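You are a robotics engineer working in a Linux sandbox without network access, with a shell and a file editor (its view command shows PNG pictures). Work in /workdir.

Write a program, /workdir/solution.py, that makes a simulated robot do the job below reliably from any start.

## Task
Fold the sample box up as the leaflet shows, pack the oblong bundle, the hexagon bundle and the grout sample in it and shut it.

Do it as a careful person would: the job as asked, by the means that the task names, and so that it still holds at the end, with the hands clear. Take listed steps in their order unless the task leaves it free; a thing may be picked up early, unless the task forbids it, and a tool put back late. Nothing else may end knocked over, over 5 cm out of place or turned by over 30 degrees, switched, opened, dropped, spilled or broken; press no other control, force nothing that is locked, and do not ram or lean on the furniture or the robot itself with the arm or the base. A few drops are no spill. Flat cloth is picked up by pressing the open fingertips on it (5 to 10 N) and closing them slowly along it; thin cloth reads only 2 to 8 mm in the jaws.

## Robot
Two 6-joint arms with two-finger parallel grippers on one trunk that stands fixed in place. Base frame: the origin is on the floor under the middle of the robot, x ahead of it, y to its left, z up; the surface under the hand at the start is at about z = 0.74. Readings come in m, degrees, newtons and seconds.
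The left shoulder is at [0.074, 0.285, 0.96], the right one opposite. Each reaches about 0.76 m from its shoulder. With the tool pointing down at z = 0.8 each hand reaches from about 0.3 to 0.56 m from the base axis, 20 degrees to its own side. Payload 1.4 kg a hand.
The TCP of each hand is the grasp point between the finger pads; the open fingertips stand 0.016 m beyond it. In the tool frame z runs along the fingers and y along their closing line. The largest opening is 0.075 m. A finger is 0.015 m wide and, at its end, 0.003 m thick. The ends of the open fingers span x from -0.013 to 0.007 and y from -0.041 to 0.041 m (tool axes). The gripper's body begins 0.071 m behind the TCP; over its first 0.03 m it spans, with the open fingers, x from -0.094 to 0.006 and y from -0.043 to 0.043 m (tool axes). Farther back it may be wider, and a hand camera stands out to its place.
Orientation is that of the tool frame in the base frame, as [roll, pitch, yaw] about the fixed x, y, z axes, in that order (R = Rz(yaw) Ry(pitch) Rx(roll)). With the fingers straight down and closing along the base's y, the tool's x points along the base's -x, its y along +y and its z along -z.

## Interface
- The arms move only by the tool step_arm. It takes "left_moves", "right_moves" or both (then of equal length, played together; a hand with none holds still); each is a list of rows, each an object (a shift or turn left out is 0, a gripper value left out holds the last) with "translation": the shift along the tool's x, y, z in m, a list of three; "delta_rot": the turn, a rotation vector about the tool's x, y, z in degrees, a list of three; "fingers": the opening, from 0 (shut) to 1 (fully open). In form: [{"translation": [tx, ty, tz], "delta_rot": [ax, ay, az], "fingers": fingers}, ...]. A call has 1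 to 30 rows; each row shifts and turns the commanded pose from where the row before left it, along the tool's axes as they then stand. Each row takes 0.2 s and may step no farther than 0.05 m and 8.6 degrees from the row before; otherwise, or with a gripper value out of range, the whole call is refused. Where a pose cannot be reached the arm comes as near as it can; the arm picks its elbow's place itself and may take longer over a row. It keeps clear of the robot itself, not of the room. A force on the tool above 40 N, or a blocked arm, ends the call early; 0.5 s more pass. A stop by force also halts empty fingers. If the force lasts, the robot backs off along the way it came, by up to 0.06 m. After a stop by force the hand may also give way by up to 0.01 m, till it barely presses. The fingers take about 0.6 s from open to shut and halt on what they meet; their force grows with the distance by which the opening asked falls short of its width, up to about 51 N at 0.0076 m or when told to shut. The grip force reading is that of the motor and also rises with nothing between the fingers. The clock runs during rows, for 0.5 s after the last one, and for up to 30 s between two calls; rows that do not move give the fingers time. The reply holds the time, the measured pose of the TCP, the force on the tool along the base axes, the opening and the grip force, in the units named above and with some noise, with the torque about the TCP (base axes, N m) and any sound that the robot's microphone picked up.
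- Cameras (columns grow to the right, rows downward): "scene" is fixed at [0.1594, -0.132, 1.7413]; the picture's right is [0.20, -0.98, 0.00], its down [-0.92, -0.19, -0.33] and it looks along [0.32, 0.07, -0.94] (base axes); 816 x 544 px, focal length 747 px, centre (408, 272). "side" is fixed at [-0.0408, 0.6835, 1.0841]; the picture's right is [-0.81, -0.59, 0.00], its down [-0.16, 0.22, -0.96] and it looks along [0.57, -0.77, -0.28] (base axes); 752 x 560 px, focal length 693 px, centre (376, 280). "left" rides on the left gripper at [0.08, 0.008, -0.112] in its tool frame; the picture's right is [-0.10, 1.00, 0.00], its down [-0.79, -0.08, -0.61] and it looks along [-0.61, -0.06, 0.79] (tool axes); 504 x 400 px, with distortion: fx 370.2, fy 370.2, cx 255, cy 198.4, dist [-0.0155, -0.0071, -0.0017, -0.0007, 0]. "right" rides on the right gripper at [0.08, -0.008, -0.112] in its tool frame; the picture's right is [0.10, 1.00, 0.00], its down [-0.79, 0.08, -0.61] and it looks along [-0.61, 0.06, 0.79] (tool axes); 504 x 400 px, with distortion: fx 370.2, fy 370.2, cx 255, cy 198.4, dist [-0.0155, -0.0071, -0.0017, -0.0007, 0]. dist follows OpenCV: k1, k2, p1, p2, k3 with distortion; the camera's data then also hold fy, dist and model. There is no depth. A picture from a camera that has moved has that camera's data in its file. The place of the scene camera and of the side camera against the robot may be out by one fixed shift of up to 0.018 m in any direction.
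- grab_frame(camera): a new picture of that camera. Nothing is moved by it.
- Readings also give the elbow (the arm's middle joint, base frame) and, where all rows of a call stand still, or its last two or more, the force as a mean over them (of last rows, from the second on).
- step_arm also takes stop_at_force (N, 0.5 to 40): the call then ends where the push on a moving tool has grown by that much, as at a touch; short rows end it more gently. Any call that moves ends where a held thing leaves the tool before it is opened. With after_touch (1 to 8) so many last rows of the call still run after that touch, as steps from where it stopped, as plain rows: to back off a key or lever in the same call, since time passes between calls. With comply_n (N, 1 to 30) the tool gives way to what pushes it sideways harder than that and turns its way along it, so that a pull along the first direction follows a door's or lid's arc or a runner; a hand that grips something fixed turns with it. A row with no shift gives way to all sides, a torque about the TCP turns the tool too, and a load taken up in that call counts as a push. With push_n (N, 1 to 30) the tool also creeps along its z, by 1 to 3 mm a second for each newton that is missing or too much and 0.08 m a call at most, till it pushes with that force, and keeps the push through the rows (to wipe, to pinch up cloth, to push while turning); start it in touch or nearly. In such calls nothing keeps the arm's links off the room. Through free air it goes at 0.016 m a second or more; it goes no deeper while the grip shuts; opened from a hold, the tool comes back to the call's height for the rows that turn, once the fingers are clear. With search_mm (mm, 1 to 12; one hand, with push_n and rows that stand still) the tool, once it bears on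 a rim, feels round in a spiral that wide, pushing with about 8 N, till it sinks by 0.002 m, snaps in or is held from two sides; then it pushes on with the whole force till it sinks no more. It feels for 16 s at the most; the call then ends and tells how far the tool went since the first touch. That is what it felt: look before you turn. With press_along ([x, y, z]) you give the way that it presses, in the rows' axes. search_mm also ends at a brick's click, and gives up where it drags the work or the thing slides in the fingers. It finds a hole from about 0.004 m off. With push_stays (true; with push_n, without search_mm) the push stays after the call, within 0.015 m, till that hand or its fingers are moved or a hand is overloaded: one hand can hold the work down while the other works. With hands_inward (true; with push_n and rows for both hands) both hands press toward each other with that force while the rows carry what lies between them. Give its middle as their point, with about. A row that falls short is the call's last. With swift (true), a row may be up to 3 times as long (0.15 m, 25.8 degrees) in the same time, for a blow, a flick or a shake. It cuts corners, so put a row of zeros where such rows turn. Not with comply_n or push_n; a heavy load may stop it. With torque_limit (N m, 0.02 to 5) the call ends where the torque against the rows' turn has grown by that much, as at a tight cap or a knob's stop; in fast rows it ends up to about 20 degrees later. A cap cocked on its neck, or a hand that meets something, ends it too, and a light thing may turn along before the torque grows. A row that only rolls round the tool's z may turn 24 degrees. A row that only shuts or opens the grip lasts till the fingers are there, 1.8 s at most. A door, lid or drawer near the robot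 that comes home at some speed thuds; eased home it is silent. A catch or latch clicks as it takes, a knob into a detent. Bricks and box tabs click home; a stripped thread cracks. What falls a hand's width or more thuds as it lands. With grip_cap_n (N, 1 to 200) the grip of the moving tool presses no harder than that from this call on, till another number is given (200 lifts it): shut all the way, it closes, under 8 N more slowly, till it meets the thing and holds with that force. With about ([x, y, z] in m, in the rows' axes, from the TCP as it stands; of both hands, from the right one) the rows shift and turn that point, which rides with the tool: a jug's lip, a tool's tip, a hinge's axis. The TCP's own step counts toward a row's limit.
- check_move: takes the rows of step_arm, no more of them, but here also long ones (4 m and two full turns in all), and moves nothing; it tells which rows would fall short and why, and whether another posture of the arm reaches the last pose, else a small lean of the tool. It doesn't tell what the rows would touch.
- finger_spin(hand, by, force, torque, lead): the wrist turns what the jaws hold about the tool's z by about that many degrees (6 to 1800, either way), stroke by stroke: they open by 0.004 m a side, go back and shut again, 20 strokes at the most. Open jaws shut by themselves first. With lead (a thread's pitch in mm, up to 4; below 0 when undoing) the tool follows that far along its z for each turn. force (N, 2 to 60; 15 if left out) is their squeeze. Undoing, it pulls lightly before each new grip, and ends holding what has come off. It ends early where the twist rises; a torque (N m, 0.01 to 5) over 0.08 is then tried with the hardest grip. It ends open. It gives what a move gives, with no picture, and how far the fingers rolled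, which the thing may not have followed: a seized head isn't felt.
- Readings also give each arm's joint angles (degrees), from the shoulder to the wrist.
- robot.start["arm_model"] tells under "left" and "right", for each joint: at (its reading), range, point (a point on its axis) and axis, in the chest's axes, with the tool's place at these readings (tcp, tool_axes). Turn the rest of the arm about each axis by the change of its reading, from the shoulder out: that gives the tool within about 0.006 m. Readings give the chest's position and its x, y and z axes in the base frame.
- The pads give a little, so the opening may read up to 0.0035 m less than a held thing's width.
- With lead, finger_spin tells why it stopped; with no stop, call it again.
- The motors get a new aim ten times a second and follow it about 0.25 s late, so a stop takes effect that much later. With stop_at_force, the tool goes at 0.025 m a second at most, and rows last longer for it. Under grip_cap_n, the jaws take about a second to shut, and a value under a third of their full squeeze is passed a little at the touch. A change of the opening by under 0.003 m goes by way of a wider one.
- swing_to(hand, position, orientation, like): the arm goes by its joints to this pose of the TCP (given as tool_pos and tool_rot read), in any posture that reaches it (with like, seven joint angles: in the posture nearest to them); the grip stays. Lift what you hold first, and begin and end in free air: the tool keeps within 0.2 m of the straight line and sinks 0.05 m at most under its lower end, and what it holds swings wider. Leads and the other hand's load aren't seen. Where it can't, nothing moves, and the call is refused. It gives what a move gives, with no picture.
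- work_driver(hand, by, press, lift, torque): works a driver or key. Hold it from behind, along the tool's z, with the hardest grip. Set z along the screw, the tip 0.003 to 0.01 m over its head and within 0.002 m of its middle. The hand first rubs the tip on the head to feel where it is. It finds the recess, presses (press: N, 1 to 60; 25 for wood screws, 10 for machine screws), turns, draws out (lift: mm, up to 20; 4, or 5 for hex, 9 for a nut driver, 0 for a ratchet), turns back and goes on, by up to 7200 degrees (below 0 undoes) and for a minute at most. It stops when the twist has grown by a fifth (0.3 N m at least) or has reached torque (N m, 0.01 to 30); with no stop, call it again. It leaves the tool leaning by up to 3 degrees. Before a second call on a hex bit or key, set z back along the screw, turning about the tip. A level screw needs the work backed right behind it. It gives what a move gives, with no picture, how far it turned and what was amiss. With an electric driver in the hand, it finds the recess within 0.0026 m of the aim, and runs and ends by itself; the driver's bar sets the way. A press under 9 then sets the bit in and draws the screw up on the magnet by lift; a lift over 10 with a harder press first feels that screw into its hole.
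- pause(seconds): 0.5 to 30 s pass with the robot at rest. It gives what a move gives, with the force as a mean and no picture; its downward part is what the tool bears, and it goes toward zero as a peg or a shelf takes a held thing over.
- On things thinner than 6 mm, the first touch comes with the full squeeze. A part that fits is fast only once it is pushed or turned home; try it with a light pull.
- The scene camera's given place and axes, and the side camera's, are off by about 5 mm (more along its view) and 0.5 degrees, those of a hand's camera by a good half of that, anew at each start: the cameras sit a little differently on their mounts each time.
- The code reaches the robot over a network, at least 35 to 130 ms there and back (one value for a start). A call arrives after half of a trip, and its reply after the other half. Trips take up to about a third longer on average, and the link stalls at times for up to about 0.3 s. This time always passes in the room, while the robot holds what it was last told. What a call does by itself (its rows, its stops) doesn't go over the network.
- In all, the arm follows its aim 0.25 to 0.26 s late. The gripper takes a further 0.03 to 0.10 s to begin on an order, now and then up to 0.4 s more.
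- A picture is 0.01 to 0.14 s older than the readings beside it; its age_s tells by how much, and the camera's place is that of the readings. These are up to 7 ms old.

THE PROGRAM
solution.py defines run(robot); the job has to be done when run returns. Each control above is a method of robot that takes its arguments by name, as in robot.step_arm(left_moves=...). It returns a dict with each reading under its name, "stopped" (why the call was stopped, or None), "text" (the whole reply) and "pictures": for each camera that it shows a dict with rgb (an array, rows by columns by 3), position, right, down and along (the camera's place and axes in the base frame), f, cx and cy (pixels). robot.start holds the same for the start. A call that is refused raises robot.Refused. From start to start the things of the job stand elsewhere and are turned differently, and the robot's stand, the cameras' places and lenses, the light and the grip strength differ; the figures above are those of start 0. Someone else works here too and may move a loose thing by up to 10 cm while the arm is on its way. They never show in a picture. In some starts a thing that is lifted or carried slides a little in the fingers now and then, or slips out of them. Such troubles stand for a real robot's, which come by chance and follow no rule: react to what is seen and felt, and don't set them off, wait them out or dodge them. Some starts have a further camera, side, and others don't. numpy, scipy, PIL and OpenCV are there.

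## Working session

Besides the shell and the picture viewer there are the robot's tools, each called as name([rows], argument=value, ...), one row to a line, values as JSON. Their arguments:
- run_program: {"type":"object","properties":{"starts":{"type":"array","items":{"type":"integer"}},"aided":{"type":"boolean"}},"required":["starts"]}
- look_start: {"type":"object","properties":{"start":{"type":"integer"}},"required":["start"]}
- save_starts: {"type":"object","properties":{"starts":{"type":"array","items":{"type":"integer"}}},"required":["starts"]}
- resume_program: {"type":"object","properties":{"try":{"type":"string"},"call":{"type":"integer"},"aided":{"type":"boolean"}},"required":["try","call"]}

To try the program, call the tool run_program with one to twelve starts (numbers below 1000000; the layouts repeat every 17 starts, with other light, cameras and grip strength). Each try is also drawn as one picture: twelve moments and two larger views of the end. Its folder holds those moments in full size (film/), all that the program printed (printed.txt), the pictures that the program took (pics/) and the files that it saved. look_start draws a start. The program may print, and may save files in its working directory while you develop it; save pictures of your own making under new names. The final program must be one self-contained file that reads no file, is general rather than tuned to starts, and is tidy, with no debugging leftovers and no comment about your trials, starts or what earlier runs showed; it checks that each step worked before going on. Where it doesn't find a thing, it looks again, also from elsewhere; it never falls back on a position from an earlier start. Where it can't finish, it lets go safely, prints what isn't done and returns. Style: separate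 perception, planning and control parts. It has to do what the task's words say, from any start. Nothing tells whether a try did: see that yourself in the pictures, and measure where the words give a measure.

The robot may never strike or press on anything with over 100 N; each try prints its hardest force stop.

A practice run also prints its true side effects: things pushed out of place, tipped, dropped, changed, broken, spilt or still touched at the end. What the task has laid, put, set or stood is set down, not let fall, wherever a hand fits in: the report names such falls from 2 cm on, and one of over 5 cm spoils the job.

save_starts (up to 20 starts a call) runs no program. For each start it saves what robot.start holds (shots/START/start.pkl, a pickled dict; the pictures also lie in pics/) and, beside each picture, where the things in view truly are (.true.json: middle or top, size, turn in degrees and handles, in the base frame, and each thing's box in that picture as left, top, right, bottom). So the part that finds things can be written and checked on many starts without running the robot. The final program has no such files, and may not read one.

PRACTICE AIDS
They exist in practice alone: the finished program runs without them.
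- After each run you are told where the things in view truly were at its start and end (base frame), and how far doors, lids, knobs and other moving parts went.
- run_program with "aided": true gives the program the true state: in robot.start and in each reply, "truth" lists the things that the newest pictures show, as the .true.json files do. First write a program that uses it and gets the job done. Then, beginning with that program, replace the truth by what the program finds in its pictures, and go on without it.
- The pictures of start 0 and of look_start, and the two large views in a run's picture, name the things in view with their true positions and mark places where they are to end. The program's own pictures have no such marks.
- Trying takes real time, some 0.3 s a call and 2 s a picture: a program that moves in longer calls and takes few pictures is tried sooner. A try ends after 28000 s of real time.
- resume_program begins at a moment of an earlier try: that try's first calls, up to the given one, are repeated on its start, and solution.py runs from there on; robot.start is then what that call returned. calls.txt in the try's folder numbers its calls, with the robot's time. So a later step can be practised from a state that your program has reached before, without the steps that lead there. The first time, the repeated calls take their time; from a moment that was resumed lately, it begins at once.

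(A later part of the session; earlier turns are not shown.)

```bash
cd /workdir; ls dev; wc -l dev/*.py; cat dev/mk.sh; cat dev/job.py
```

```text
an1.py
an2.py
an3.py
an4.py
an5.py
an6.py
an7.py
an8.py
calls.py
ctl.py
devh.py
devj.py
draw.py
e1.py
e10.py
e11.py
e12.py
e13.py
e14.py
e15.py
e16.py
e17.py
e18.py
e19.py
e2.py
e20.py
e3.py
e4.py
e5.py
e6.py
e7.py
e8.py
e9.py
exp_base.py
fake.py
fing.py
fit0.py
job.py
kin.py
lg.sh
ls.sh
map1.py
mk.sh
model.py
mont.py
off.py
place.py
plan.py
see.py
shape.py
sim.py
sites.pkl
t1.py
t2.py
t3.py
t4.py
t5.py
t6.py
t7.py
t8.py
util.py
    20 dev/an1.py
    42 dev/an2.py
    17 dev/an3.py
    20 dev/an4.py
    26 dev/an5.py
    29 dev/an6.py
    25 dev/an7.py
    27 dev/an8.py
    13 dev/calls.py
   205 dev/ctl.py
    72 dev/devh.py
    43 dev/devj.py
    17 dev/draw.py
    21 dev/e1.py
    13 dev/e10.py
    22 dev/e11.py
    10 dev/e12.py
    14 dev/e13.py
     9 dev/e14.py
    14 dev/e15.py
    34 dev/e16.py
    33 dev/e17.py
    26 dev/e18.py
    10 dev/e19.py
    30 dev/e2.py
    43 dev/e20.py
    25 dev/e3.py
    23 dev/e4.py
    27 dev/e5.py
    52 dev/e6.py
    44 dev/e7.py
    42 dev/e8.py
    44 dev/e9.py
    65 dev/exp_base.py
    44 dev/fake.py
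    66 dev/fing.py
    56 dev/fit0.py
   607 dev/job.py
   154 dev/kin.py
    23 dev/map1.py
    82 dev/model.py
    10 dev/mont.py
    20 dev/off.py
   123 dev/place.py
   787 dev/plan.py
   372 dev/see.py
    42 dev/shape.py
    41 dev/sim.py
    12 dev/t1.py
    11 dev/t2.py
    10 dev/t3.py
    11 dev/t4.py
    12 dev/t5.py
    11 dev/t6.py
     8 dev/t7.py
     6 dev/t8.py
    24 dev/util.py
  3689 total
#!/bin/bash
cd /workdir/dev; cat kin.py model.py shape.py see.py place.py plan.py ctl.py job.py devh.py devj.py "$@" > ../solution.py; python3 -m py_compile ../solution.py


# ----------------------------------------------------------------------------- the job

class Trouble(Exception):
    """A piece of work went wrong; the hands are to back off before anything else is tried."""


class Failure(Exception):
    """The job can't be finished."""


def other(hand):
    return HANDS[hand == "left"]


class Job:
    def __init__(self, robot):
        self.rig = Rig(robot)
        self.belief, self.random = self.rig.belief, np.random.default_rng(1)
        self.eye = np.array(robot.start["pictures"]["scene"]["position"])
        self.things, self.packed, self.loads, self.gripping = {}, {}, {}, set()
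        self.table, self.leaflet, self.whim = None, None, 0

    def scene(self):
        box = self.belief.box()
        things = {**self.things, **{name: box @ frame for name, frame in self.packed.items()}}
        scene = Scene(self.belief.arms, self.eye, self.table, self.leaflet, things, box, self.belief.angles(), self.whim,
                      self.rig.bumps)
        return scene.but(loads=dict(self.loads))

    def ensure(self, what, done, act, tries=4):
        """Do a piece of work until it is seen to be done, going another way after each try that failed."""
        self.rig.bumps = 0
        for self.whim in range(tries):
            try:
                if done():
                    return
                act()
            except Trouble as trouble:
                print("%s: %s" % (what, trouble))
                self.recover()
        if not done():
            raise Failure(what)

    def recover(self):
        for hand in list(self.loads):
            self.set_down(hand)
        for hand in list(self.gripping):
            self.back_off(hand)
        for apart in (0, 0.03, 0.05, 0.05):
            stop = self.back_off(*HANDS, apart=apart)
            if self.rig.unsure and not stop:
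                self.rig.regain()
            if not stop and not self.rig.unsure:
                break
        self.belief.loosen("box", [8, 8, 2])
        self.look(*HANDS)

    def set_down(self, hand):
        """Lower what a hand carries straight down till it stands, and let it go."""
        tool, load = self.rig.tool(hand), self.loads.pop(hand)
        balls = carried(tool[None], load)[0]
        down = raised(tool, TABLE - (balls[:, 2] - balls[:, 3]).min())
        self.rig.move(0.04, {"stop_at_force": 12}, **{hand: Step(down, -3 * Z)})
        self.back_off(hand)

    # -- looking

    def spot(self, view, name, around=None, reach=0.45, base=TABLE):
        """Find a thing in a view, near a place or anywhere; tells whether it was seen."""
        score, frame = find_thing(self.belief, view, name, np.array([0.5, -0.1, 0]) if around is None else around, reach, base)
        others = [np.linalg.norm((frame - known)[:2, 3]) for k, known in self.things.items() if k != name]
        self.trace_thing(view, name, score, frame)
        if score < 0.68 or min(others, default=1) < 0.04 or self.scene().on_table(frame[:3, 3]) < -0.01:
            return False
        if name in self.things:
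            turned = rotvec(frame[:3, :3] @ self.things[name][:3, :3].T)[2]
            frame[:3, :3] = turn(Z, 0 if name == "grout sample" else wrap(2 * turned) / 2) @ self.things[name][:3, :3]
        self.things[name] = frame
        return True

    def search(self, *names):
        """Look for things from above and, if need be, with a hand's camera from one place after another."""
        for target in (None, (0.45, -0.25), (0.35, -0.12), (0.58, -0.15), (0.4, -0.42), (0.55, 0.05), (0.35, 0.2)):
            missing = [name for name in names if name not in self.things and name not in self.packed]
            if not missing:
                return
            hand = "right" if target is None or target[1] < 0.1 else "left"
            if target is not None:
                balls = self.scene().balls(other(hand), self.rig.tool(other(hand))[None], OPEN)[0]
                watch = plan_watch(self.scene(), hand, self.belief.mount(hand), np.array([*target, TABLE]), self.rig.tool(hand), balls)
                if watch is None:
                    continue
                self.travel({hand: OPEN}, **{hand: watch})
            for view in map(self.rig.view, (hand, "scene")):
                missing = [name for name in missing if not self.spot(view, name)]
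        if missing:
            raise Trouble("the " + missing[0] + " is not to be seen")

    # -- moving

    def step(self, tool, force=NONE, width=None, at=(0, 0, TIP)):
        """A step given in the box frame."""
        box = self.belief.box()
        return Step(box @ tool, box[:3, :3] @ force, at, None if width is None else width / OPEN)

    def move(self, speed, options=None, **ways):
        stop = self.rig.move(speed, options, **ways)
        if stop:
            raise Trouble("a move was stopped: " + stop)

    def travel(self, widths, **goals):
        """Take the hands through free air to these poses in the base frame, with these openings."""
        for hand in set(goals) - set(self.loads):
            scene = self.scene()
            if min(scene.room(hand, scene.balls(hand, self.rig.tool(hand)[None], self.rig.hands[hand].width))) < 0.004:
                if self.back_off(hand, least=0.035):
                    raise Trouble("the hand is not free")
        now = {h: self.rig.tool(h) for h in HANDS}
        opened = {h: max(widths.get(h, 0), self.rig.hands[h].width) for h in HANDS}
        ways = next((ways for ways in plan_travel(self.scene(), now, goals, opened, self.random) if not self.rig.objects_to(ways)), None)
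        if ways is None:
            raise Trouble("no free way")
        self.move(0.22, **{h: [Step(T, fingers=widths[h] / OPEN if h in widths else None) for T in way]
                           for h, way in ways.items()})
        for hand in goals:
            self.rig.learn_friction(hand)

    def go_alone(self, option, width, target):
        """One hand goes to where its work begins; the other gets out of the way and watches."""
        idle, box = other(option.hand), self.belief.box()
        watch = plan_watch(self.scene(), idle, self.belief.mount(idle), apply(box, target), self.rig.tool(idle), option.sweeps)
        if watch is None:
            raise Trouble("no place for the idle hand")
        self.travel({option.hand: width}, **{option.hand: box @ option.keys[0], idle: watch})
        self.confirm(idle, option.hand)

    def confirm(self, *cameras):
        """Look again before touching the box: the plan holds only if it still stands about where it did."""
        planned = stand_of(self.belief.box())
        self.look(*cameras)
        if np.linalg.norm((stand_of(self.belief.box()) - planned) * [1, 1, 0.002]) > 0.025:
            raise Trouble("the box is not where it was")

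    def expect(self, angles, spread):
        for crease, angle in angles.items():
            self.belief.reset(crease, angle, spread)

    def back_off(self, *hands, least=0.025, apart=0.0):
        """Ease off and rise, straight up or so far away from the other hand."""
        ways, tools = {}, {hand: self.rig.tool(hand) for hand in HANDS}
        up = max(least, *(TABLE + HOVER - apply(tools[hand], [0, 0, TIP])[2] for hand in hands))
        for hand in hands:
            away = unit((apply(tools[hand], -0.1 * Z) - apply(tools[other(hand)], -0.1 * Z)) * [1, 1, 0] + 0.2 * BASES[hand] * Y)
            eased = Step(tools[hand], fingers=min(self.rig.hands[hand].width / OPEN + 0.3, 1) if hand in self.gripping else None)
            ways[hand] = [eased] * 3 + [Step(shifted(tools[hand], up * Z * (tools[hand][2, 3] < 1.05) + apart * away))]
        self.gripping -= set(hands)
        return self.rig.move(0.12, {"grip_cap_n": 200}, **ways)

    # -- folding

    def lift(self, crease):
        """Stand across the crease, nip the flat panel's cut edge and roll it up, so that a finger fits under it."""
        fold, (cost, option) = FOLDS[crease], plan_lift(self.scene(), crease)
        self.report("lift " + crease, cost, option, None)
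        if option is None:
            raise Trouble("no way to lift the " + crease)
        hand, level = option.hand, turn(np.cross(fold.outward, Z), 3) @ option.keys[1][:3, :3]
        inner = np.array([0, -np.sign(level[:, 1] @ fold.outward) * OPEN / 2, TIP])

        def stand(roll, width, press=0.0, up=0.0, asked=None, spread=0.0):
            tool = straddling(level, fold.outward, option.made_of + up * Z, roll, width)
            return self.step(tool, -press * Z, asked, inner * [1, width / OPEN * (1 - 2 * spread), 1])

        def nip(press):
            self.move(0.03, **{hand: [stand(-3, OPEN, up=-0.003), stand(-3, OPEN, press, spread=0.2)]})
            self.gripping.add(hand)
            self.move(0.03, {"grip_cap_n": 16}, **{hand: [stand(-3, 0.069, press, asked=0.048, spread=0.2)] * 6})
            self.move(0.1, **{hand: [stand(fold.roll, 0.066, press)] * 3})
            self.check("rolled")
            caught = self.rig.hands[hand].width > 0.0495 and self.rig.hands[hand].squeeze > 2.5
            if caught:
                self.rig.wait(3)
            self.move(0.1, {"grip_cap_n": 200}, **{hand: [stand(fold.roll, 0.066, 10, asked=OPEN), stand(fold.roll, OPEN)]})
            self.gripping.discard(hand)
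            return caught

        self.go_alone(option, OPEN, fold.edge)
        self.move(0.12, **{hand: stand(-3, OPEN, up=0.014)})
        self.look(hand)
        press = NIP_PRESS
        for _ in range(4):
            self.move(0.12, **{hand: stand(-3, OPEN, up=0.014)})
            self.rig.settle(hand)
            try:
                caught = nip(press)
            except Trouble as trouble:
                if "force" not in str(trouble):
                    raise
                caught, press = False, press - 4
            self.move(0.1, {"grip_cap_n": 200}, **{hand: stand(10, OPEN, up=0.035, asked=OPEN)})
            self.gripping.discard(hand)
            self.expect({"top": 5, "inner": 15} if crease == "front" else {crease: 19 * caught}, 12)
            self.belief.loosen("box", [2, 2, 0.7])
            self.look(hand, other(hand))
            if not is_flat(self.belief.angles(), crease, 0.019 if crease == "front" else 0.013):
                break
        self.back_off(hand)

    def raise_edge(self, crease):
        self.arrange(crease, lambda scene: plan_lift(scene, crease)[0], 1.0)
        self.lift(crease)

    def take_hold(self, worker, holder, width=0.0, press=True):
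        box = self.belief.box()
        self.travel({worker.hand: width, holder.hand: 0.0}, **{option.hand: box @ option.keys[0] for option in (worker, holder)})
        self.confirm(worker.hand, holder.hand)
        down = holder.keys[1]
        self.move(0.12, **{holder.hand: self.step(raised(down, 0.012)), worker.hand: self.step(worker.keys[0])})
        self.move(0.04, **{holder.hand: [self.step(raised(down, -0.003)), self.step(down, -HOLD_PRESS * Z)] if press else
                           [self.step(down), self.step(holder.keys[2])]})

    def stroke(self, speed, worker, holder, steps, lax=False):
        """The worker goes through these steps, or with lax as far as it can; the holder bears most of their sideways push."""
        ways = {worker.hand: steps}
        if holder:
            held = self.rig.hands[holder.hand].last
            ways[holder.hand] = [Step(held.tool, step.force * [-0.75, -0.75, 0] + held.force[2] * Z) for step in steps]
        for _ in range(4):
            stop = self.rig.move(speed, **ways)
            if not stop or lax and "left the tool" not in stop:
                return
            if "left the tool" not in stop and "force on the tool" not in stop:
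                break
            ways = {hand: way[-1:] for hand, way in ways.items()}
        raise Trouble("a move was stopped: " + stop)

    def drive(self, worker, holder, steps, along, stride=0.012, most=13.0, extra=NONE):
        """Work along the steps stride by stride, adding to their force whatever keeps the hand on its way."""
        hand, along = worker.hand, self.belief.box()[:3, :3] @ along
        points = np.array([apply(step.tool, step.at) for step in steps])
        moves = np.diff(points, axis=0)
        way = np.r_[0, np.cumsum(np.linalg.norm(moves, axis=1) + 1e-5)]
        goal, off, stays = 0.0, 0.0, 0
        for _ in range(int(2.5 * way[-1] / stride) + 6):
            goal = min(goal + max(stride - 1.5 * max(off - 0.003, 0), 0.2 * stride), way[-1])
            i = min(np.searchsorted(way, goal, "right") - 1, len(moves) - 1)
            step = steps[i].toward(steps[i + 1], (goal - way[i]) / (way[i + 1] - way[i]))
            step.force = step.force + extra
            if np.linalg.norm(step.force) > most:
                if goal > 0.85 * way[-1]:
                    break
                raise Trouble("the card does not give")
            self.stroke(0.06, worker, holder, [step])
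            miss = self.rig.miss(hand, step.at)
            miss -= along * np.clip(miss @ along, -0.01, 0.01)
            off, stays = np.linalg.norm(miss), stays + (goal == way[-1])
            self.trace(goal, way[-1], off, step, hand)
            if stays and off < 0.002 + 0.001 * stays:
                break
            extra = extra + 0.7 * self.rig.hands[hand].force_for(miss * max(1 - 0.0015 / off, 0))
< truncated lines 385-446 >
...rt(ear + " %d lead %d" % (goal, lead), cost, worker, holder)
        if worker is None:
            raise Trouble("no way to reach the " + ear)
        self.take_hold(worker, holder, ear_jaws(lead))
        (axes, spot), first = worker.made_of, self.belief.angle(ear) + lead
        self.shut_on(worker)
        held = lambda state, moment=0.0: self.step(pinching(axes, panel_frames(state)[ear], spot), moment * panel_frames(state)[ear][:3, 2])
        self.stroke(0.12, worker, holder, [held(state, 1.0) for state in ear_states(ear, first, goal, 12)[1:]])
        self.check("turned")
        self.rig.wait(7)
        rest = {ear: 0.6 * goal - 1, PANELS[ear][0]: 90}
        self.stroke(0.12, worker, holder, [held({**rest, ear: (goal + rest[ear]) / 2}), held(rest)])
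        self.check("back")
        self.open_off(worker.hand)
        self.expect({ear: rest[ear]}, 4)
        self.let_go(worker, holder)

    def lift_lid(self):
        """Pinch the flap and lift the lid by it, till the back wall's crease stays bent."""
        self.arrange("lid", lambda scene: plan_lid_lift(scene)[0], 1.6)
        cost, worker, holder = plan_lid_lift(self.scene())
        self.report("lid lift", cost, worker, holder)
        if worker is None:
            raise Trouble("no way to lift the lid")
        self.take_hold(worker, holder, JAWS)
        (axes, spot), states = worker.made_of, lifting_states(self.belief.angles(), 9)
        self.shut_on(worker)
        steps = [self.step(pinching(axes, panel_frames(state)["flap"], spot), 1.2 * panel_frames(state)["lid"][:3, 2]) for state in states]
        self.stroke(0.1, worker, holder, steps[1:])
        self.check("lifted")
        self.rig.wait(2)
        self.stroke(0.1, worker, holder, [Step(step.tool) for step in steps[-2:2:-1]])
        self.open_off(worker.hand)
        self.expect({"back": 18, "lid": 2}, 6)
        self.let_go(worker, holder)

    def raise_lid(self):
        """Push the lid up from behind till it stays standing."""
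        self.arrange("shut", shutting_cost, 1.8)
        fold, (cost, worker) = FOLDS["back"], plan_raise(self.scene())
        self.report("raise", cost, worker, None)
        if worker is None:
            raise Trouble("no way to raise the lid")
        self.go_alone(worker, 0.0, 0.1 * Y)
        axes, place, now = worker.keys[1][None, :3, :3], np.array([worker.made_of]), self.belief.angles()
        at = lambda state, force=NONE: self.step(tool_poses(axes, fold.tips(axes, state, place, fold.depth))[0], force)
        steps = [at(state, fold.push(state, now["back"], 90)) for state in raising_states(now, 5)]
        self.come_beside(worker, None, steps[0], fold.berth(now)[0] * fold.outward)
        self.drive(worker, None, steps, X, 0.015, 12)
        self.check("over")
        self.rig.wait(6)
        self.stroke(0.08, worker, None, [at({**now, "back": back, "lid": lid}) for back, lid in ((78, 33), (62, 24), (48, 12))])
        self.back_off(worker.hand, least=0.05)
        self.expect(RAISED, 7)
        self.belief.loosen("box", [4, 4, 1.5])
        self.look(*HANDS)

    def tuck(self):
        """Pull the lid over, tuck its flap in behind the front wall and press the lid home; the flap's spring keeps it shut."""
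        self.arrange("shut", lambda scene: plan_tuck(scene)[0], 2.0)
        cost, worker, holder = plan_tuck(self.scene())
        self.report("tuck", cost, worker, holder)
        if worker is None:
            raise Trouble("no way to shut the lid")
        self.go_alone(worker, OPEN, 0.03 * Z)
        level, place = worker.made_of
        stages, rear = tuck_stations(level[None], np.array([place]), self.belief.angles()), np.sign(level[1, 1])

        def steps(stations, finger):
            return [self.step(tools[0], force, width, (0, finger * width / 2, TIP)) for tools, width, force, _ in stations]

        pull = steps(stages[0], rear)
        self.stroke(0.08, worker, None, [Step(shifted(pull[0].tool, self.belief.box()[:3, :3] @ [0, 0.006, up])) for up in (0.04, 0)])
        self.drive(worker, None, pull, X, 0.015, 10)
        self.expect({name: stages[0][-1][3][name] for name in LOWERED}, 3)
        self.belief.loosen("box", [3, 3, 1])
        self.check("over")
        self.travel({holder.hand: 0.0}, **{holder.hand: self.belief.box() @ holder.keys[0]})
        self.look(holder.hand, worker.hand)
        self.move(0.1, **{holder.hand: self.step(holder.keys[1])})
        self.move(0.03, **{holder.hand: self.step(holder.keys[2])})
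        if stages[1]:
            tuck = steps(stages[1], -rear)
            self.stroke(0.05, worker, holder, tuck[:1])
            self.drive(worker, holder, tuck, X, 0.007, 16)
            self.check("tucked")
        press = steps(stages[2], rear)
        self.stroke(0.04, worker, holder, press[:1])
        self.drive(worker, holder, press, X, 0.008, 14, -2 * Z)
        self.check("pressed")
        self.rig.wait(10)
        self.back_off(worker.hand, least=0.11)
        self.stroke(0.05, holder, None, [self.step(holder.keys[1])])
        self.back_off(holder.hand, least=0.09)
        self.expect({"back": 87, "lid": 91, "flap": 88}, 8)
        self.belief.loosen("box", [4, 4, 1.5])
        self.look(*HANDS)

    def shut(self):
        if self.belief.angle("back") + self.belief.angle("lid") < 68:
            self.raise_lid()
        self.tuck()

    def arrange(self, work, cost_of, good):
        """Slide the box to where this piece of work can be done, unless it can be done where it stands."""
        for _ in range(2):
            stand = plan_stand(self.scene(), work, cost_of, good)
            if stand is None:
                return
            goal = standing(stand)[0]
            for _ in range(3):
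                if self.slide(goal) == 1:
                    break
            good += 1.5

    def slide(self, far_goal):
        """Take the box by a standing wall and slide it toward this pose; tells what share of the way one grip served for."""
        for share in (1, 0.6, 0.35):
            goal = blend(self.belief.box(), far_goal, share)
            cost, option = plan_slide(self.scene(), goal)
            if option is not None:
                break
        else:
            raise Trouble("no way to slide the box")
        self.report("slide %s %s" % (stand_of(goal) * [100, 100, 1], share), cost, option, None)
        self.go_alone(option, JAWS, option.keys[1][:3, 3])
        self.shut_on(option)
        box, hand = self.belief.box(), option.hand
        held = inv(box) @ self.rig.hands[hand].last.tool
        self.move(0.08, **{hand: [blend(box, goal, share) @ held for share in np.linspace(0, 1, 9)[1:]]})
        self.belief.get("box")[:] += [*(1000 * (goal - box)[:2, 3]), rotvec(goal[:3, :3] @ box[:3, :3].T)[2]]
        self.open_off(hand)
        self.belief.loosen("box", [5, 5, 2])
        self.look(hand, other(hand))
        return share

    def shut_on(self, option):
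        """Come down over a standing panel with the jaws ajar and shut them on it."""
        hand, (above, around, held) = option.hand, option.keys[:3]
        self.move(0.08, **{hand: [self.step(above), self.step(around)]})
        self.rig.settle(hand, within=0.002)
        self.gripping.add(hand)
        self.move(0.05, {"grip_cap_n": 30}, **{hand: [self.step(around, width=self.rig.hands[hand].width)] + [self.step(held, width=0.0)] * 4})
        self.check("pinched")

    def open_off(self, hand, back=0.04):
        last = self.rig.hands[hand].last
        opened = Step(last.tool, fingers=0.022 / OPEN)
        self.move(0.1, {"grip_cap_n": 200}, **{hand: [Step(last.tool), opened, opened, opened, Step(last.tool @ pose(p=-back * Z))]})
        self.gripping.discard(hand)

    def roll_front(self):
        """Press the inner wall over the ears, and nip it down against the front wall till its tabs click."""
        self.arrange("roll", lambda scene: plan_roll(scene)[0], 1.0)
        cost, worker, holder = plan_roll(self.scene())
        self.report("roll", cost, worker, holder)
        if worker is None:
            raise Trouble("no way to reach the front wall")
        level, place = worker.made_of
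        stations = roll_stations(level[None], np.array([place]), self.belief.angles())
        self.take_hold(worker, holder, stations[0][1])
        steps = [self.step(tools[0], force, width, (0, np.sign(level[1, 1]) * width / 2, TIP))
                 for tools, width, force, _ in stations]
        self.come_beside(worker, holder, steps[0], -0.014 * Y)
        clicks = self.rig.clicks
        self.drive(worker, holder, steps[:-2], X, 0.009, 20)
        self.check("tucked")
        nipped = steps[-1].tool
        self.gripping.add(worker.hand)
        self.stroke(0.06, worker, holder, [Step(nipped, -3 * Z, fingers=0.0105 / OPEN)] * 3)
        self.check("closed")
        ridge = bearing(level[None], np.array([place]))[0]
        self.stroke(0.06, worker, holder, [self.step(raised(ridge, 0.008), -2 * Z, at=RAIL)])
        for press in (19, 24, 24, 27, 24, 27):
            for load, width in ((press, 0.0105), (press, 0), (4, 0)):
                if self.rig.clicks < clicks + 2 and (load > 4 or self.rig.hands[worker.hand].width > 0.009):
                    self.stroke(0.04, worker, holder, [self.step(ridge, -load * Z, width, RAIL)] * 3, lax=True)
                    self.check("borne" if width else "squeezed")
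        self.expect(dict(zip(CHAIN, (89, 85, 94) if self.rig.clicks > clicks else (48, 35, 70))), 2 if self.rig.clicks > clicks else 14)
        self.stroke(0.08, worker, holder, [Step(self.rig.hands[worker.hand].last.tool, fingers=0.03 / OPEN)] * 3)
        self.gripping.discard(worker.hand)
        self.let_go(worker, holder)

    # -- the loose things

    def carry(self, name, plan):
        """Pick a thing up and set it down as planned."""
        cost, pick, put = plan
        self.report("carry " + name, cost, None, None)
        if pick is None:
            raise Trouble("no way to carry it")
        hand, planned, size = pick.hand, self.things[name], ITEMS[name][1]
        pick.sweeps = np.vstack([pick.balls, put.balls])
        self.go_alone(pick, OPEN, NONE)
        if not self.spot(self.rig.view(hand), name, planned[:3, 3], 0.06):
            del self.things[name]
            raise Trouble("it is not where it was")
        change = inv(planned) @ self.things[name]
        if np.linalg.norm(change[:2, 3]) > 0.022 or abs(rotvec(change[:3, :3])[2]) > 15:
            raise Trouble("it has been moved")
        tool = self.things.pop(name) @ pick.made_of
        self.move(0.12, **{hand: [drawn_back(tool), blend(drawn_back(tool), tool, 0.6)]})
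        self.move(0.05, **{hand: tool})
        self.rig.settle(hand, within=0.002)
        self.gripping.add(hand)
        self.move(0.1, {"grip_cap_n": 200}, **{hand: [Step(tool, fingers=0.0)] * 5})
        self.check("taken")
        self.feel_thing(hand, size)
        self.loads[hand] = carried(inv(pick.made_of)[None], thing_balls(name))[0]
        self.move(0.1, **{hand: drawn_back(tool)})
        self.feel_thing(hand, size)
        self.travel({}, **{hand: self.belief.box() @ put.keys[0]})
        self.feel_thing(hand, size)
        self.look(hand, other(hand))
        self.move(0.1, **{hand: self.step(put.keys[0])})
        self.rig.settle(hand, within=0.002)
        self.move(0.06, **{hand: self.step(raised(put.keys[2], 0.012))})
        self.rig.settle(hand, within=0.002)
        down = self.step(put.keys[2], -3 * Z)
        self.move(0.03, **{hand: [self.step(raised(put.keys[2], -0.002)), down]})
        self.check("put")
        ajar = Step(down.tool, fingers=(size + 0.01) / OPEN)
        self.move(0.08, **{hand: [ajar] * 4 + [self.step(raised(put.keys[2], HOVER))]})
        self.gripping.discard(hand)
        del self.loads[hand]
        self.things[name] = self.belief.box() @ put.made_of
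        return hand

    def feel_thing(self, hand, size):
        if abs(self.rig.hands[hand].width - size + 0.001) > 0.0045:
            raise Trouble("it is not between the fingers")

    def in_the_way(self, name):
        return np.linalg.norm(self.things[name][:2, 3] - WORK_MIDDLE) < 0.35

    def clear_room(self):
        """Move the things that lie where the box is to be folded."""
        parked = set()

        def park():
            self.search(*ITEMS)
            plans = {name: plan_parking(self.scene(), name) for name in ITEMS if name not in parked and self.in_the_way(name)}
            name = min(plans, key=lambda name: plans[name][0], default=None)
            if name is None or plans[name][1] is None:
                parked.update(ITEMS)
            else:
                self.carry(name, plans[name])
                parked.add(name)

        self.ensure("moving the samples aside", lambda: len(parked) == len(ITEMS), park, 9)

    def pack(self, name):
        self.search(name)
        plan = plan_packing(self.scene(), name)
        if plan[0] > 2.5:
            self.carry(name, plan_parking(self.scene(), name))
            self.arrange("pack", lambda scene: plan_packing(scene, name)[0], 1.5)
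            plan = plan_packing(self.scene(), name)
        hand = self.carry(name, plan)
        self.spot(self.rig.view(hand), name, self.things[name][:3, 3], 0.04, TABLE + CARD)
        self.packed[name] = inv(self.belief.box()) @ self.things.pop(name)

    # -- the whole job

    def do_all(self):
        angle, sides = self.belief.angle, ("near", "far")
        self.clear_room()
        for side in sorted(sides, key=lambda side: folding_cost(self.scene(), side, 162)):
            self.ensure("the %s side" % side, lambda: angle(side) > 83.5, lambda: self.fold(side, 162, 10, 18), 5)
        self.ensure("the front wall's edge", lambda: not is_flat(self.belief.angles(), "front"), lambda: self.raise_edge("front"))
        for ear in [side + end for end in (" front ear", " back ear") for side in sides]:
            self.ensure("the " + ear, lambda: angle(ear) > 72, lambda: self.turn_ear(ear))
        for ear in ("near front ear", "far front ear"):
            self.ensure("the " + ear, lambda: angle(ear) > 78, lambda: self.turn_ear(ear))
        self.ensure("the front wall", lambda: angle("front") > 25, lambda: self.fold("front", 72, 0))
        self.ensure("the inner wall", lambda: sum(map(angle, CHAIN)) > 255, self.roll_front, 3)
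        for wing in ("far wing", "near wing"):
            self.ensure("the " + wing, lambda: angle(wing) > 88, lambda: self.fold(wing, 162, 8, 14))
        self.ensure("the flap", lambda: angle("flap") > 46, lambda: self.fold("flap", 112, 5, 16))
        self.ensure("the back wall", lambda: angle("back") > 11, self.lift_lid)
        self.ensure("the back wall", lambda: angle("back") > 29, lambda: self.fold("back", 82, 8))
        for name in ITEMS:
            self.ensure("packing the " + name, lambda: name in self.packed, lambda: self.pack(name), 5)
        self.ensure("shutting the lid", lambda: angle("back") + angle("lid") > 173, self.shut, 3)
```

```bash
cd /workdir; cat dev/devh.py dev/devj.py dev/off.py
```

```text
import pickle, time
np.set_printoptions(precision=1,suppress=True,linewidth=200)
LOG=open('log.txt','w',buffering=1)
def print(*a): LOG.write(' '.join(map(str,a))+'\n')
TN={'front wall':'front','wall top':'top','inner wall':'inner','back wall':'back','lid flap':'flap','lid':'lid'}
for a,b in(('left','near'),('right','far')): TN.update({a+' side':b,a+' front ear':b+' front ear',a+' back ear':b+' back ear',a+' lid wing':b+' wing'})
CALLS=open('calls.pkl','wb')
class Spy:
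    """dev wrapper: counts calls, keeps truth and a record"""
    def __init__(s,robot):
        s.robot=robot;s.start=robot.start;s.Refused=robot.Refused;s.n=0;s.T={};s.fresh={};s.r=robot.start;s.note(robot.start);s.rig=None;s.pics=0
    def note(s,r):
        s.fresh={}
        for t in r.get('truth') or []:
            n=t['name'].replace('sample box ','');s.T[TN.get(n,n)]=t;s.fresh[TN.get(n,n)]=t
    def __getattr__(s,k):
        def f(**kw):
            r=getattr(s.robot,k)(**kw);s.n+=1
            if r.get('pictures'): s.note(r)
            if 'time_s' in r: s.r=r;pickle.dump((s.n,k,kw,{a:b for a,b in r.items() if a not in('pictures','text')}),CALLS);CALLS.flush()
            known=('time_s','tool_pos','tool_rot','force','torque','width','joint','elbow','chest','taken','stops so far','hardest press')
            extra=[l for l in r['text'].split('\n') if not any(k in l.split(':')[0] for k in known)]
            if k=='check_move' and 'fall short' not in r['text']: extra=[]
            if extra or r.get('stopped'): print('  >>',s.n,extra)
            return r
        return f
def status(rig,tag='',*hands):
    B=inv(rig.belief.box())
    for h in hands or HANDS:
        H=rig.hands[h]
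        if H.last is None: continue
        print(f"{rig.robot.n} t={rig.robot.r['time_s']} {tag} {h[0]} tip",1000*apply(B@rig.tool(h),[0,0,TIP]),'miss',1000*B[:3,:3]@rig.miss(h),'dq',H.aimed-H.joints,'F',B[:3,:3]@H.force,'w %.1f'%(1000*H.width))
def overlay(belief,view,hidden=None):
    im=view.rgb.copy();o=Outline(belief,view,belief.mean,hidden)
    for p,r in zip(o.pixels,o.rim): cv2.circle(im,tuple(np.round(p).astype(int).tolist()),0,(255,0,0) if r else (0,255,0),-1)
    return im
def record(rig,view,before,ok,hidden=None):
    spy=rig.robot;b=rig.belief
    pickle.dump(dict(view={k:v for k,v in view.__dict__.items() if k in('name','joints','rgb','given','f','centre','focal','dist','size')},before=before,after=(b.mean,b.cov),truth=spy.fresh,hands={h:(H.joints,H.width,H.way) for h,H in rig.hands.items()},mounts=b.mounts),open(f'v{spy.n:03d}_{view.name}.pkl','wb'))
    cv2.imwrite(f'o{spy.n:03d}_{view.name}.jpg',overlay(b,view,hidden)[...,::-1],[cv2.IMWRITE_JPEG_QUALITY,92])
    t=spy.fresh.get('sample box')
    ang=' '.join(f"{''.join(w[0] for w in c.split()) if ' ' in c else c}={b.angle(c):.0f}"+(f"/{spy.fresh[c]['now']:.0f}" if c in spy.fresh else '') for c in CREASES if abs(b.angle(c))>1.5 or abs(spy.fresh.get(c,{}).get('now',0))>1.5)
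    print(spy.n,'LOOK',view.name,'ok' if ok else 'NO',b.get('box'),(t['centre'][:2],t['yaw'],t['tilt']) if t else '',ang)
def look(rig,*cams,cheat=True):
    for c in cams:
        v=rig.view(c);b=rig.belief
        if cheat:
            for k,t in rig.robot.fresh.items():
                if k in CREASES: b.reset(k,t['now'],0.3)
            t=rig.robot.fresh.get('sample box')
            if t and (np.linalg.norm(b.get('box')[:2]-1000*np.array(t['centre'][:2]))>16 or abs(wrap(b.get('box')[2]-t['yaw']))>5): print('REFIND',b.get('box'),t['centre'],t['yaw']);b.reset('box',[*1000*np.array(t['centre'][:2]),t['yaw']],[6,6,1.5])
        before=(b.mean.copy(),b.cov.copy());ok=fit_box(b,v);record(rig,v,before,ok)
def lean(az,tilt):
    a,t=np.radians(az),np.radians(tilt)
    return np.array([-np.cos(a)*np.sin(t),-np.sin(a)*np.sin(t),-np.cos(t)])
def tipat(rig,p,along,xh,tip=(0,0,TIP)):
    B=rig.belief.box();R=B[:3,:3]@aim(along,xh)
    return pose(R,apply(B,p)-R@tip)
def begin(robot):
    rig=Rig(Spy(robot));b=rig.belief
    v=rig.view('scene',robot.start['pictures']['scene'])
    at,sc=find_blank(b,v);print('blank',at,sc);b.reset('box',at,[15,15,2]);print(fit_box(b,v),b.get('box'))
    for h in HANDS:
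        v=rig.view(h,robot.start['pictures'][h]);print('fingers',fit_fingers(b,v,OPEN),b.get(h+' mount'));before=(b.mean.copy(),b.cov.copy());record(rig,v,before,fit_box(b,v))
    return rig

def tips(rig,h):
    T=inv(rig.belief.box())@rig.tool(h);w=rig.hands[h].width
    print('     tips',1000*apply(T,[0,w/2,TIP]),1000*apply(T,[0,-w/2,TIP]),'roll %.1f pitch %.1f'%tuple(np.degrees(np.arcsin(T[2,[1,0]]))),'err',rig.belief.joint_error(h),'grip',rig.robot.r[h+'_finger_force'])
def close(rig,h,*more):
    b=rig.belief;b.loosen(h+' play',0.5);b.loosen('box',[1,1,.3]);look(rig,h,*more);tips(rig,h)

def say(o):
    if o is None: return '-'
    R=o.keys[1][:3,:3];return f"{o.hand[0]} c={o.cost:.2f} at={np.round(np.array(o.made_of[1] if isinstance(o.made_of,tuple) else o.made_of)*1000)} tilt={tilt_of(R):.0f} az={np.degrees(np.arctan2(-R[1,2],-R[0,2])):.0f} x={np.degrees(np.arctan2(R[1,0],R[0,0])):.0f}"
import os,glob
short=lambda c:''.join(w[0] for w in c.split()) if ' ' in c else c
class Dev(Job):
    def __init__(s,robot):
        spy=Spy(robot);Job.__init__(s,spy);s.spy=spy;s.begin()
    def begin(s):
        rig,b=s.rig,s.belief;V=[rig.view(c,s.spy.start['pictures'][c]) for c in('scene','left','right')]
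        sc,at=find_blank(b,V[0]);b.reset('box',stand_of(at)*[1000,1000,1],[15,15,2]);fit_box(b,V[0])
        for v in V[1:]: fit_fingers(b,v,OPEN);fit_box(b,v)
        s.table,s.leaflet=find_site(b,V)[:2]
    def look(s,*c): look(s.rig,*c,*(['scene'] if s.belief.angle('back')>5 and 'scene' not in c else []))
    def trace_thing(s,v,n,q,F):
        t=s.spy.fresh.get(n);print('  SPOT',v.name,n[0],'%.2f'%q,(1000*F[:2,3]).round(),t and ((1000*(F[:2,3]-t['centre'][:2])).round(),round(wrap(2*(rotvec(F[:3,:3])[2]-t['yaw']))/2)))
    quiet=('down','nipped','held','outside')
    def check(s,tag):
        if tag in s.quiet: return
        T={}
        if tag in('tucked','closed','borne','squeezed','put','pressed','lifted','over'):
            for h in HANDS: s.rig.view(h);T.update(s.spy.fresh)
        print('  CHECK',s.spy.n,tag,' '.join(f"{short(k)}={t['now']:.0f}" for k,t in sorted(T.items()) if k in CREASES and abs(t['now']-s.belief.angle(k))>2),s.rig.clicks,*(f'{h[0]}: w={1000*s.rig.hands[h].width:.1f} miss={(1000*s.belief.box()[:3,:3].T@s.rig.miss(h)).round()}' for h in HANDS if s.rig.hands[h].last and s.rig.tool(h)[2,3]<TABLE+.1))
    watch=()
    def trace(s,goal,end,lag,step,h):
        if not s.watch: return
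        R=s.belief.box()[:3,:3].T;n=s.spy.n;T={}
        for c in (h,other(h)):
            if all(k in T for k in s.watch): break
            s.rig.view(c);T.update(s.spy.fresh)
        I=lambda v:' '.join('%.0f'%x for x in v)
        print(f'   {n} {goal*1000:.0f}/{end*1000:.0f} at',I(1000*apply(inv(s.belief.box())@s.rig.tool(h),step.at)),'FF',R@step.force,'miss',I(1000*R@s.rig.miss(h,step.at)),'w%.0f'%(1000*s.rig.hands[h].width),'|',I(T.get(k,{}).get('now',np.nan) for k in s.watch))
    def report(s,c,cost,w,h): print('PLAN',s.spy.n,c,'%.2f'%cost,say(w),'|',say(h))
    def ensure(s,what,*a):
        s.watch=('back','lid','flap','near wing','far wing') if 'shut' in what else ()
        try: Job.ensure(s,what,*a)
        finally:
            s.look('scene');print('DONE',what,s.spy.n,'t=%d'%s.spy.r['time_s'],' '.join('%s=%d'%(short(k),v) for k,v in s.belief.angles().items() if abs(v)>2))
def run(robot):
    j=Dev(robot)
    try: j.do_all()
    except Failure as e: print('FAILURE',e)
import sys,glob,pickle;sys.path.insert(0,'/workdir/dev')
from util import *
for f in('kin','model','shape','see','place','plan','ctl'): exec(open(f'/workdir/dev/{f}.py').read())
np.set_printoptions(precision=1,suppress=True,linewidth=200)
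class R_:pass
def rig0(s):
    r=R_();r.start=start(s%17);return Rig(r)
def load(run,n,cam='*'):
    f=glob.glob(f'/workdir/runs/{run:03d}_*/v{n:03d}_{cam}.pkl')[0];d=pickle.load(open(f,'rb'));v=d['view']
    G=v['given'];view=View(v['name'],dict(rgb=v['rgb'],right=G[:3,0],down=G[:3,1],along=G[:3,2],position=G[:3,3],f=v['f'],fy=v['focal'][1],cx=v['centre'][0]+.5,cy=v['centre'][1]+.5,dist=v['dist']),v['joints'])
    return view,d
SITES=pickle.load(open('/workdir/dev/sites.pkl','rb'))
def scene0(s,at=None,free=False,**angles):
    rig=rig0(s);T=truth(s);t=T['sample box'];at=at or (*t['centre'][:2],t['yaw'])
    table,leaf=SITES[s];things={k:pose(turn(Z,T[k]['yaw']),T[k]['centre']) for k in ITEMS}
    if free: table=rectangle(0.1,1,-.6,1);leaf=pose(p=(1.2,0,TABLE));things={}
    return Scene({h:rig.hands[h].arm for h in HANDS},np.array(rig.robot.start['pictures']['scene']['position']),table,leaf,things,pose(turn(Z,at[2]),[at[0],at[1],TABLE]),{**dict.fromkeys(CREASES,0.0),**{k.replace('_',' '):v for k,v in angles.items()}})
def say(o):
    if o is None: return '-'
    R=o.keys[1][:3,:3];return f"{o.hand[0]} c={o.cost:.2f} at={np.round(np.array(o.made_of[1] if isinstance(o.made_of,tuple) else o.made_of)*1000)} tilt={tilt_of(R):.0f} az={np.degrees(np.arctan2(-R[1,2],-R[0,2])):.0f} x={np.degrees(np.arctan2(R[1,0],R[0,0])):.0f}"
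```

```bash
cd /workdir; sed -n 268,340p dev/job.py
```

```text
        """Bring the worker down a little away from its first step, gently where the table is near."""
        outside = shifted(first.tool, self.belief.box()[:3, :3] @ away)
        self.stroke(0.12, worker, holder, [Step(raised(outside, 0.014))])
        self.stroke(0.03, worker, holder, [Step(outside)])
        self.check("outside")
        self.stroke(0.05, worker, holder, [first])

    def sweep(self, fold, worker, holder, now, over, seconds, most):
        """Push the panel round to this angle, keep it there a while, and ease it back. Tells the angles it is left at."""
        axes, place, start = worker.keys[1][None, :3, :3], np.array([worker.made_of]), now[fold.crease]
        depth = min(fold.depth, fold.corner(now, 0.0)[2] - 0.001)
        states = fold.states(now, over, int((over - start) / 9) + 2)
        steps = [self.step(tool_poses(axes, fold.tips(axes, state, place, depth))[0], fold.push(state, start, fold.ramp(axes)[0]))
                 for state in states]
        steps[0].force = self.belief.box()[:3, :3] @ (-2.0 * fold.outward - 0.5 * Z)
        self.come_beside(worker, holder, steps[0], fold.berth(now)[0] * fold.outward)
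        last, _ = self.drive(worker, holder, steps, fold.along, most=most)
        self.check("over")
        if seconds:
            self.rig.wait(seconds)
        rest = max(start, 0.58 * over - 7)
        eased = [i for i in range(len(states) - 2, -1, -1) if states[i + 1][fold.crease] > rest - 7]
        self.stroke(0.08, worker, holder, [Step(steps[i].tool, unit(steps[i].force + 1e-9) * np.linalg.norm(last.force) *
                                                0.8 * (i - eased[-1]) / len(eased)) for i in eased])
        return {**now, fold.crease: rest}

    def let_go(self, worker, holder):
        if self.back_off(worker.hand) or self.back_off(holder.hand):
            self.back_off(*HANDS)
        self.belief.loosen("box", [3, 3, 1])
        self.look(worker.hand, holder.hand)

    def fold(self, crease, over, seconds, most=11.5):
        fold = FOLDS[crease]
        self.arrange(crease, lambda scene: folding_cost(scene, crease, over), 2.0)
        for _ in range(2):
            if is_flat(self.belief.angles(), crease):
                self.lift(crease)
                self.whim += is_flat(self.belief.angles(), crease)
        now = self.belief.angles()
        if is_flat(now, crease):
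            raise Trouble("its edge did not come up")
        cost, worker, holder = plan_fold(self.scene(), crease, fold.states(now, over, 5))
        self.report(crease, cost, worker, holder)
        if worker is None:
            raise Trouble("no way to reach the " + crease)
        self.take_hold(worker, holder)
        if fold.corner(now, 0.0)[2] < fold.depth + 0.004 and over > 90:
            now = self.sweep(fold, worker, holder, now, 62, 0, most)
        self.expect({crease: self.sweep(fold, worker, holder, now, over, seconds, most)[crease]}, 9)
        self.let_go(worker, holder)

    def turn_ear(self, ear):
        """Pinch an ear, turn it as far as the wrist goes, and leave its side upright."""
        self.arrange(ear, lambda scene: plan_ear(scene, ear)[0], 1.5)
        cost, worker, holder, lead, goal = plan_ear(self.scene(), ear)
        self.report(ear + " %d lead %d" % (goal, lead), cost, worker, holder)
        if worker is None:
            raise Trouble("no way to reach the " + ear)
        self.take_hold(worker, holder, ear_jaws(lead))
        (axes, spot), first = worker.made_of, self.belief.angle(ear) + lead
        self.shut_on(worker)
        held = lambda state, moment=0.0: self.step(pinching(axes, panel_frames(state)[ear], spot), moment * panel_frames(state)[ear][:3, 2])
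        self.stroke(0.12, worker, holder, [held(state, 1.0) for state in ear_states(ear, first, goal, 12)[1:]])
        self.check("turned")
        self.rig.wait(7)
        rest = {ear: 0.6 * goal - 1, PANELS[ear][0]: 90}
        self.stroke(0.12, worker, holder, [held({**rest, ear: (goal + rest[ear]) / 2}), held(rest)])
        self.check("back")
        self.open_off(worker.hand)
        self.expect({ear: rest[ear]}, 4)
        self.let_go(worker, holder)
```

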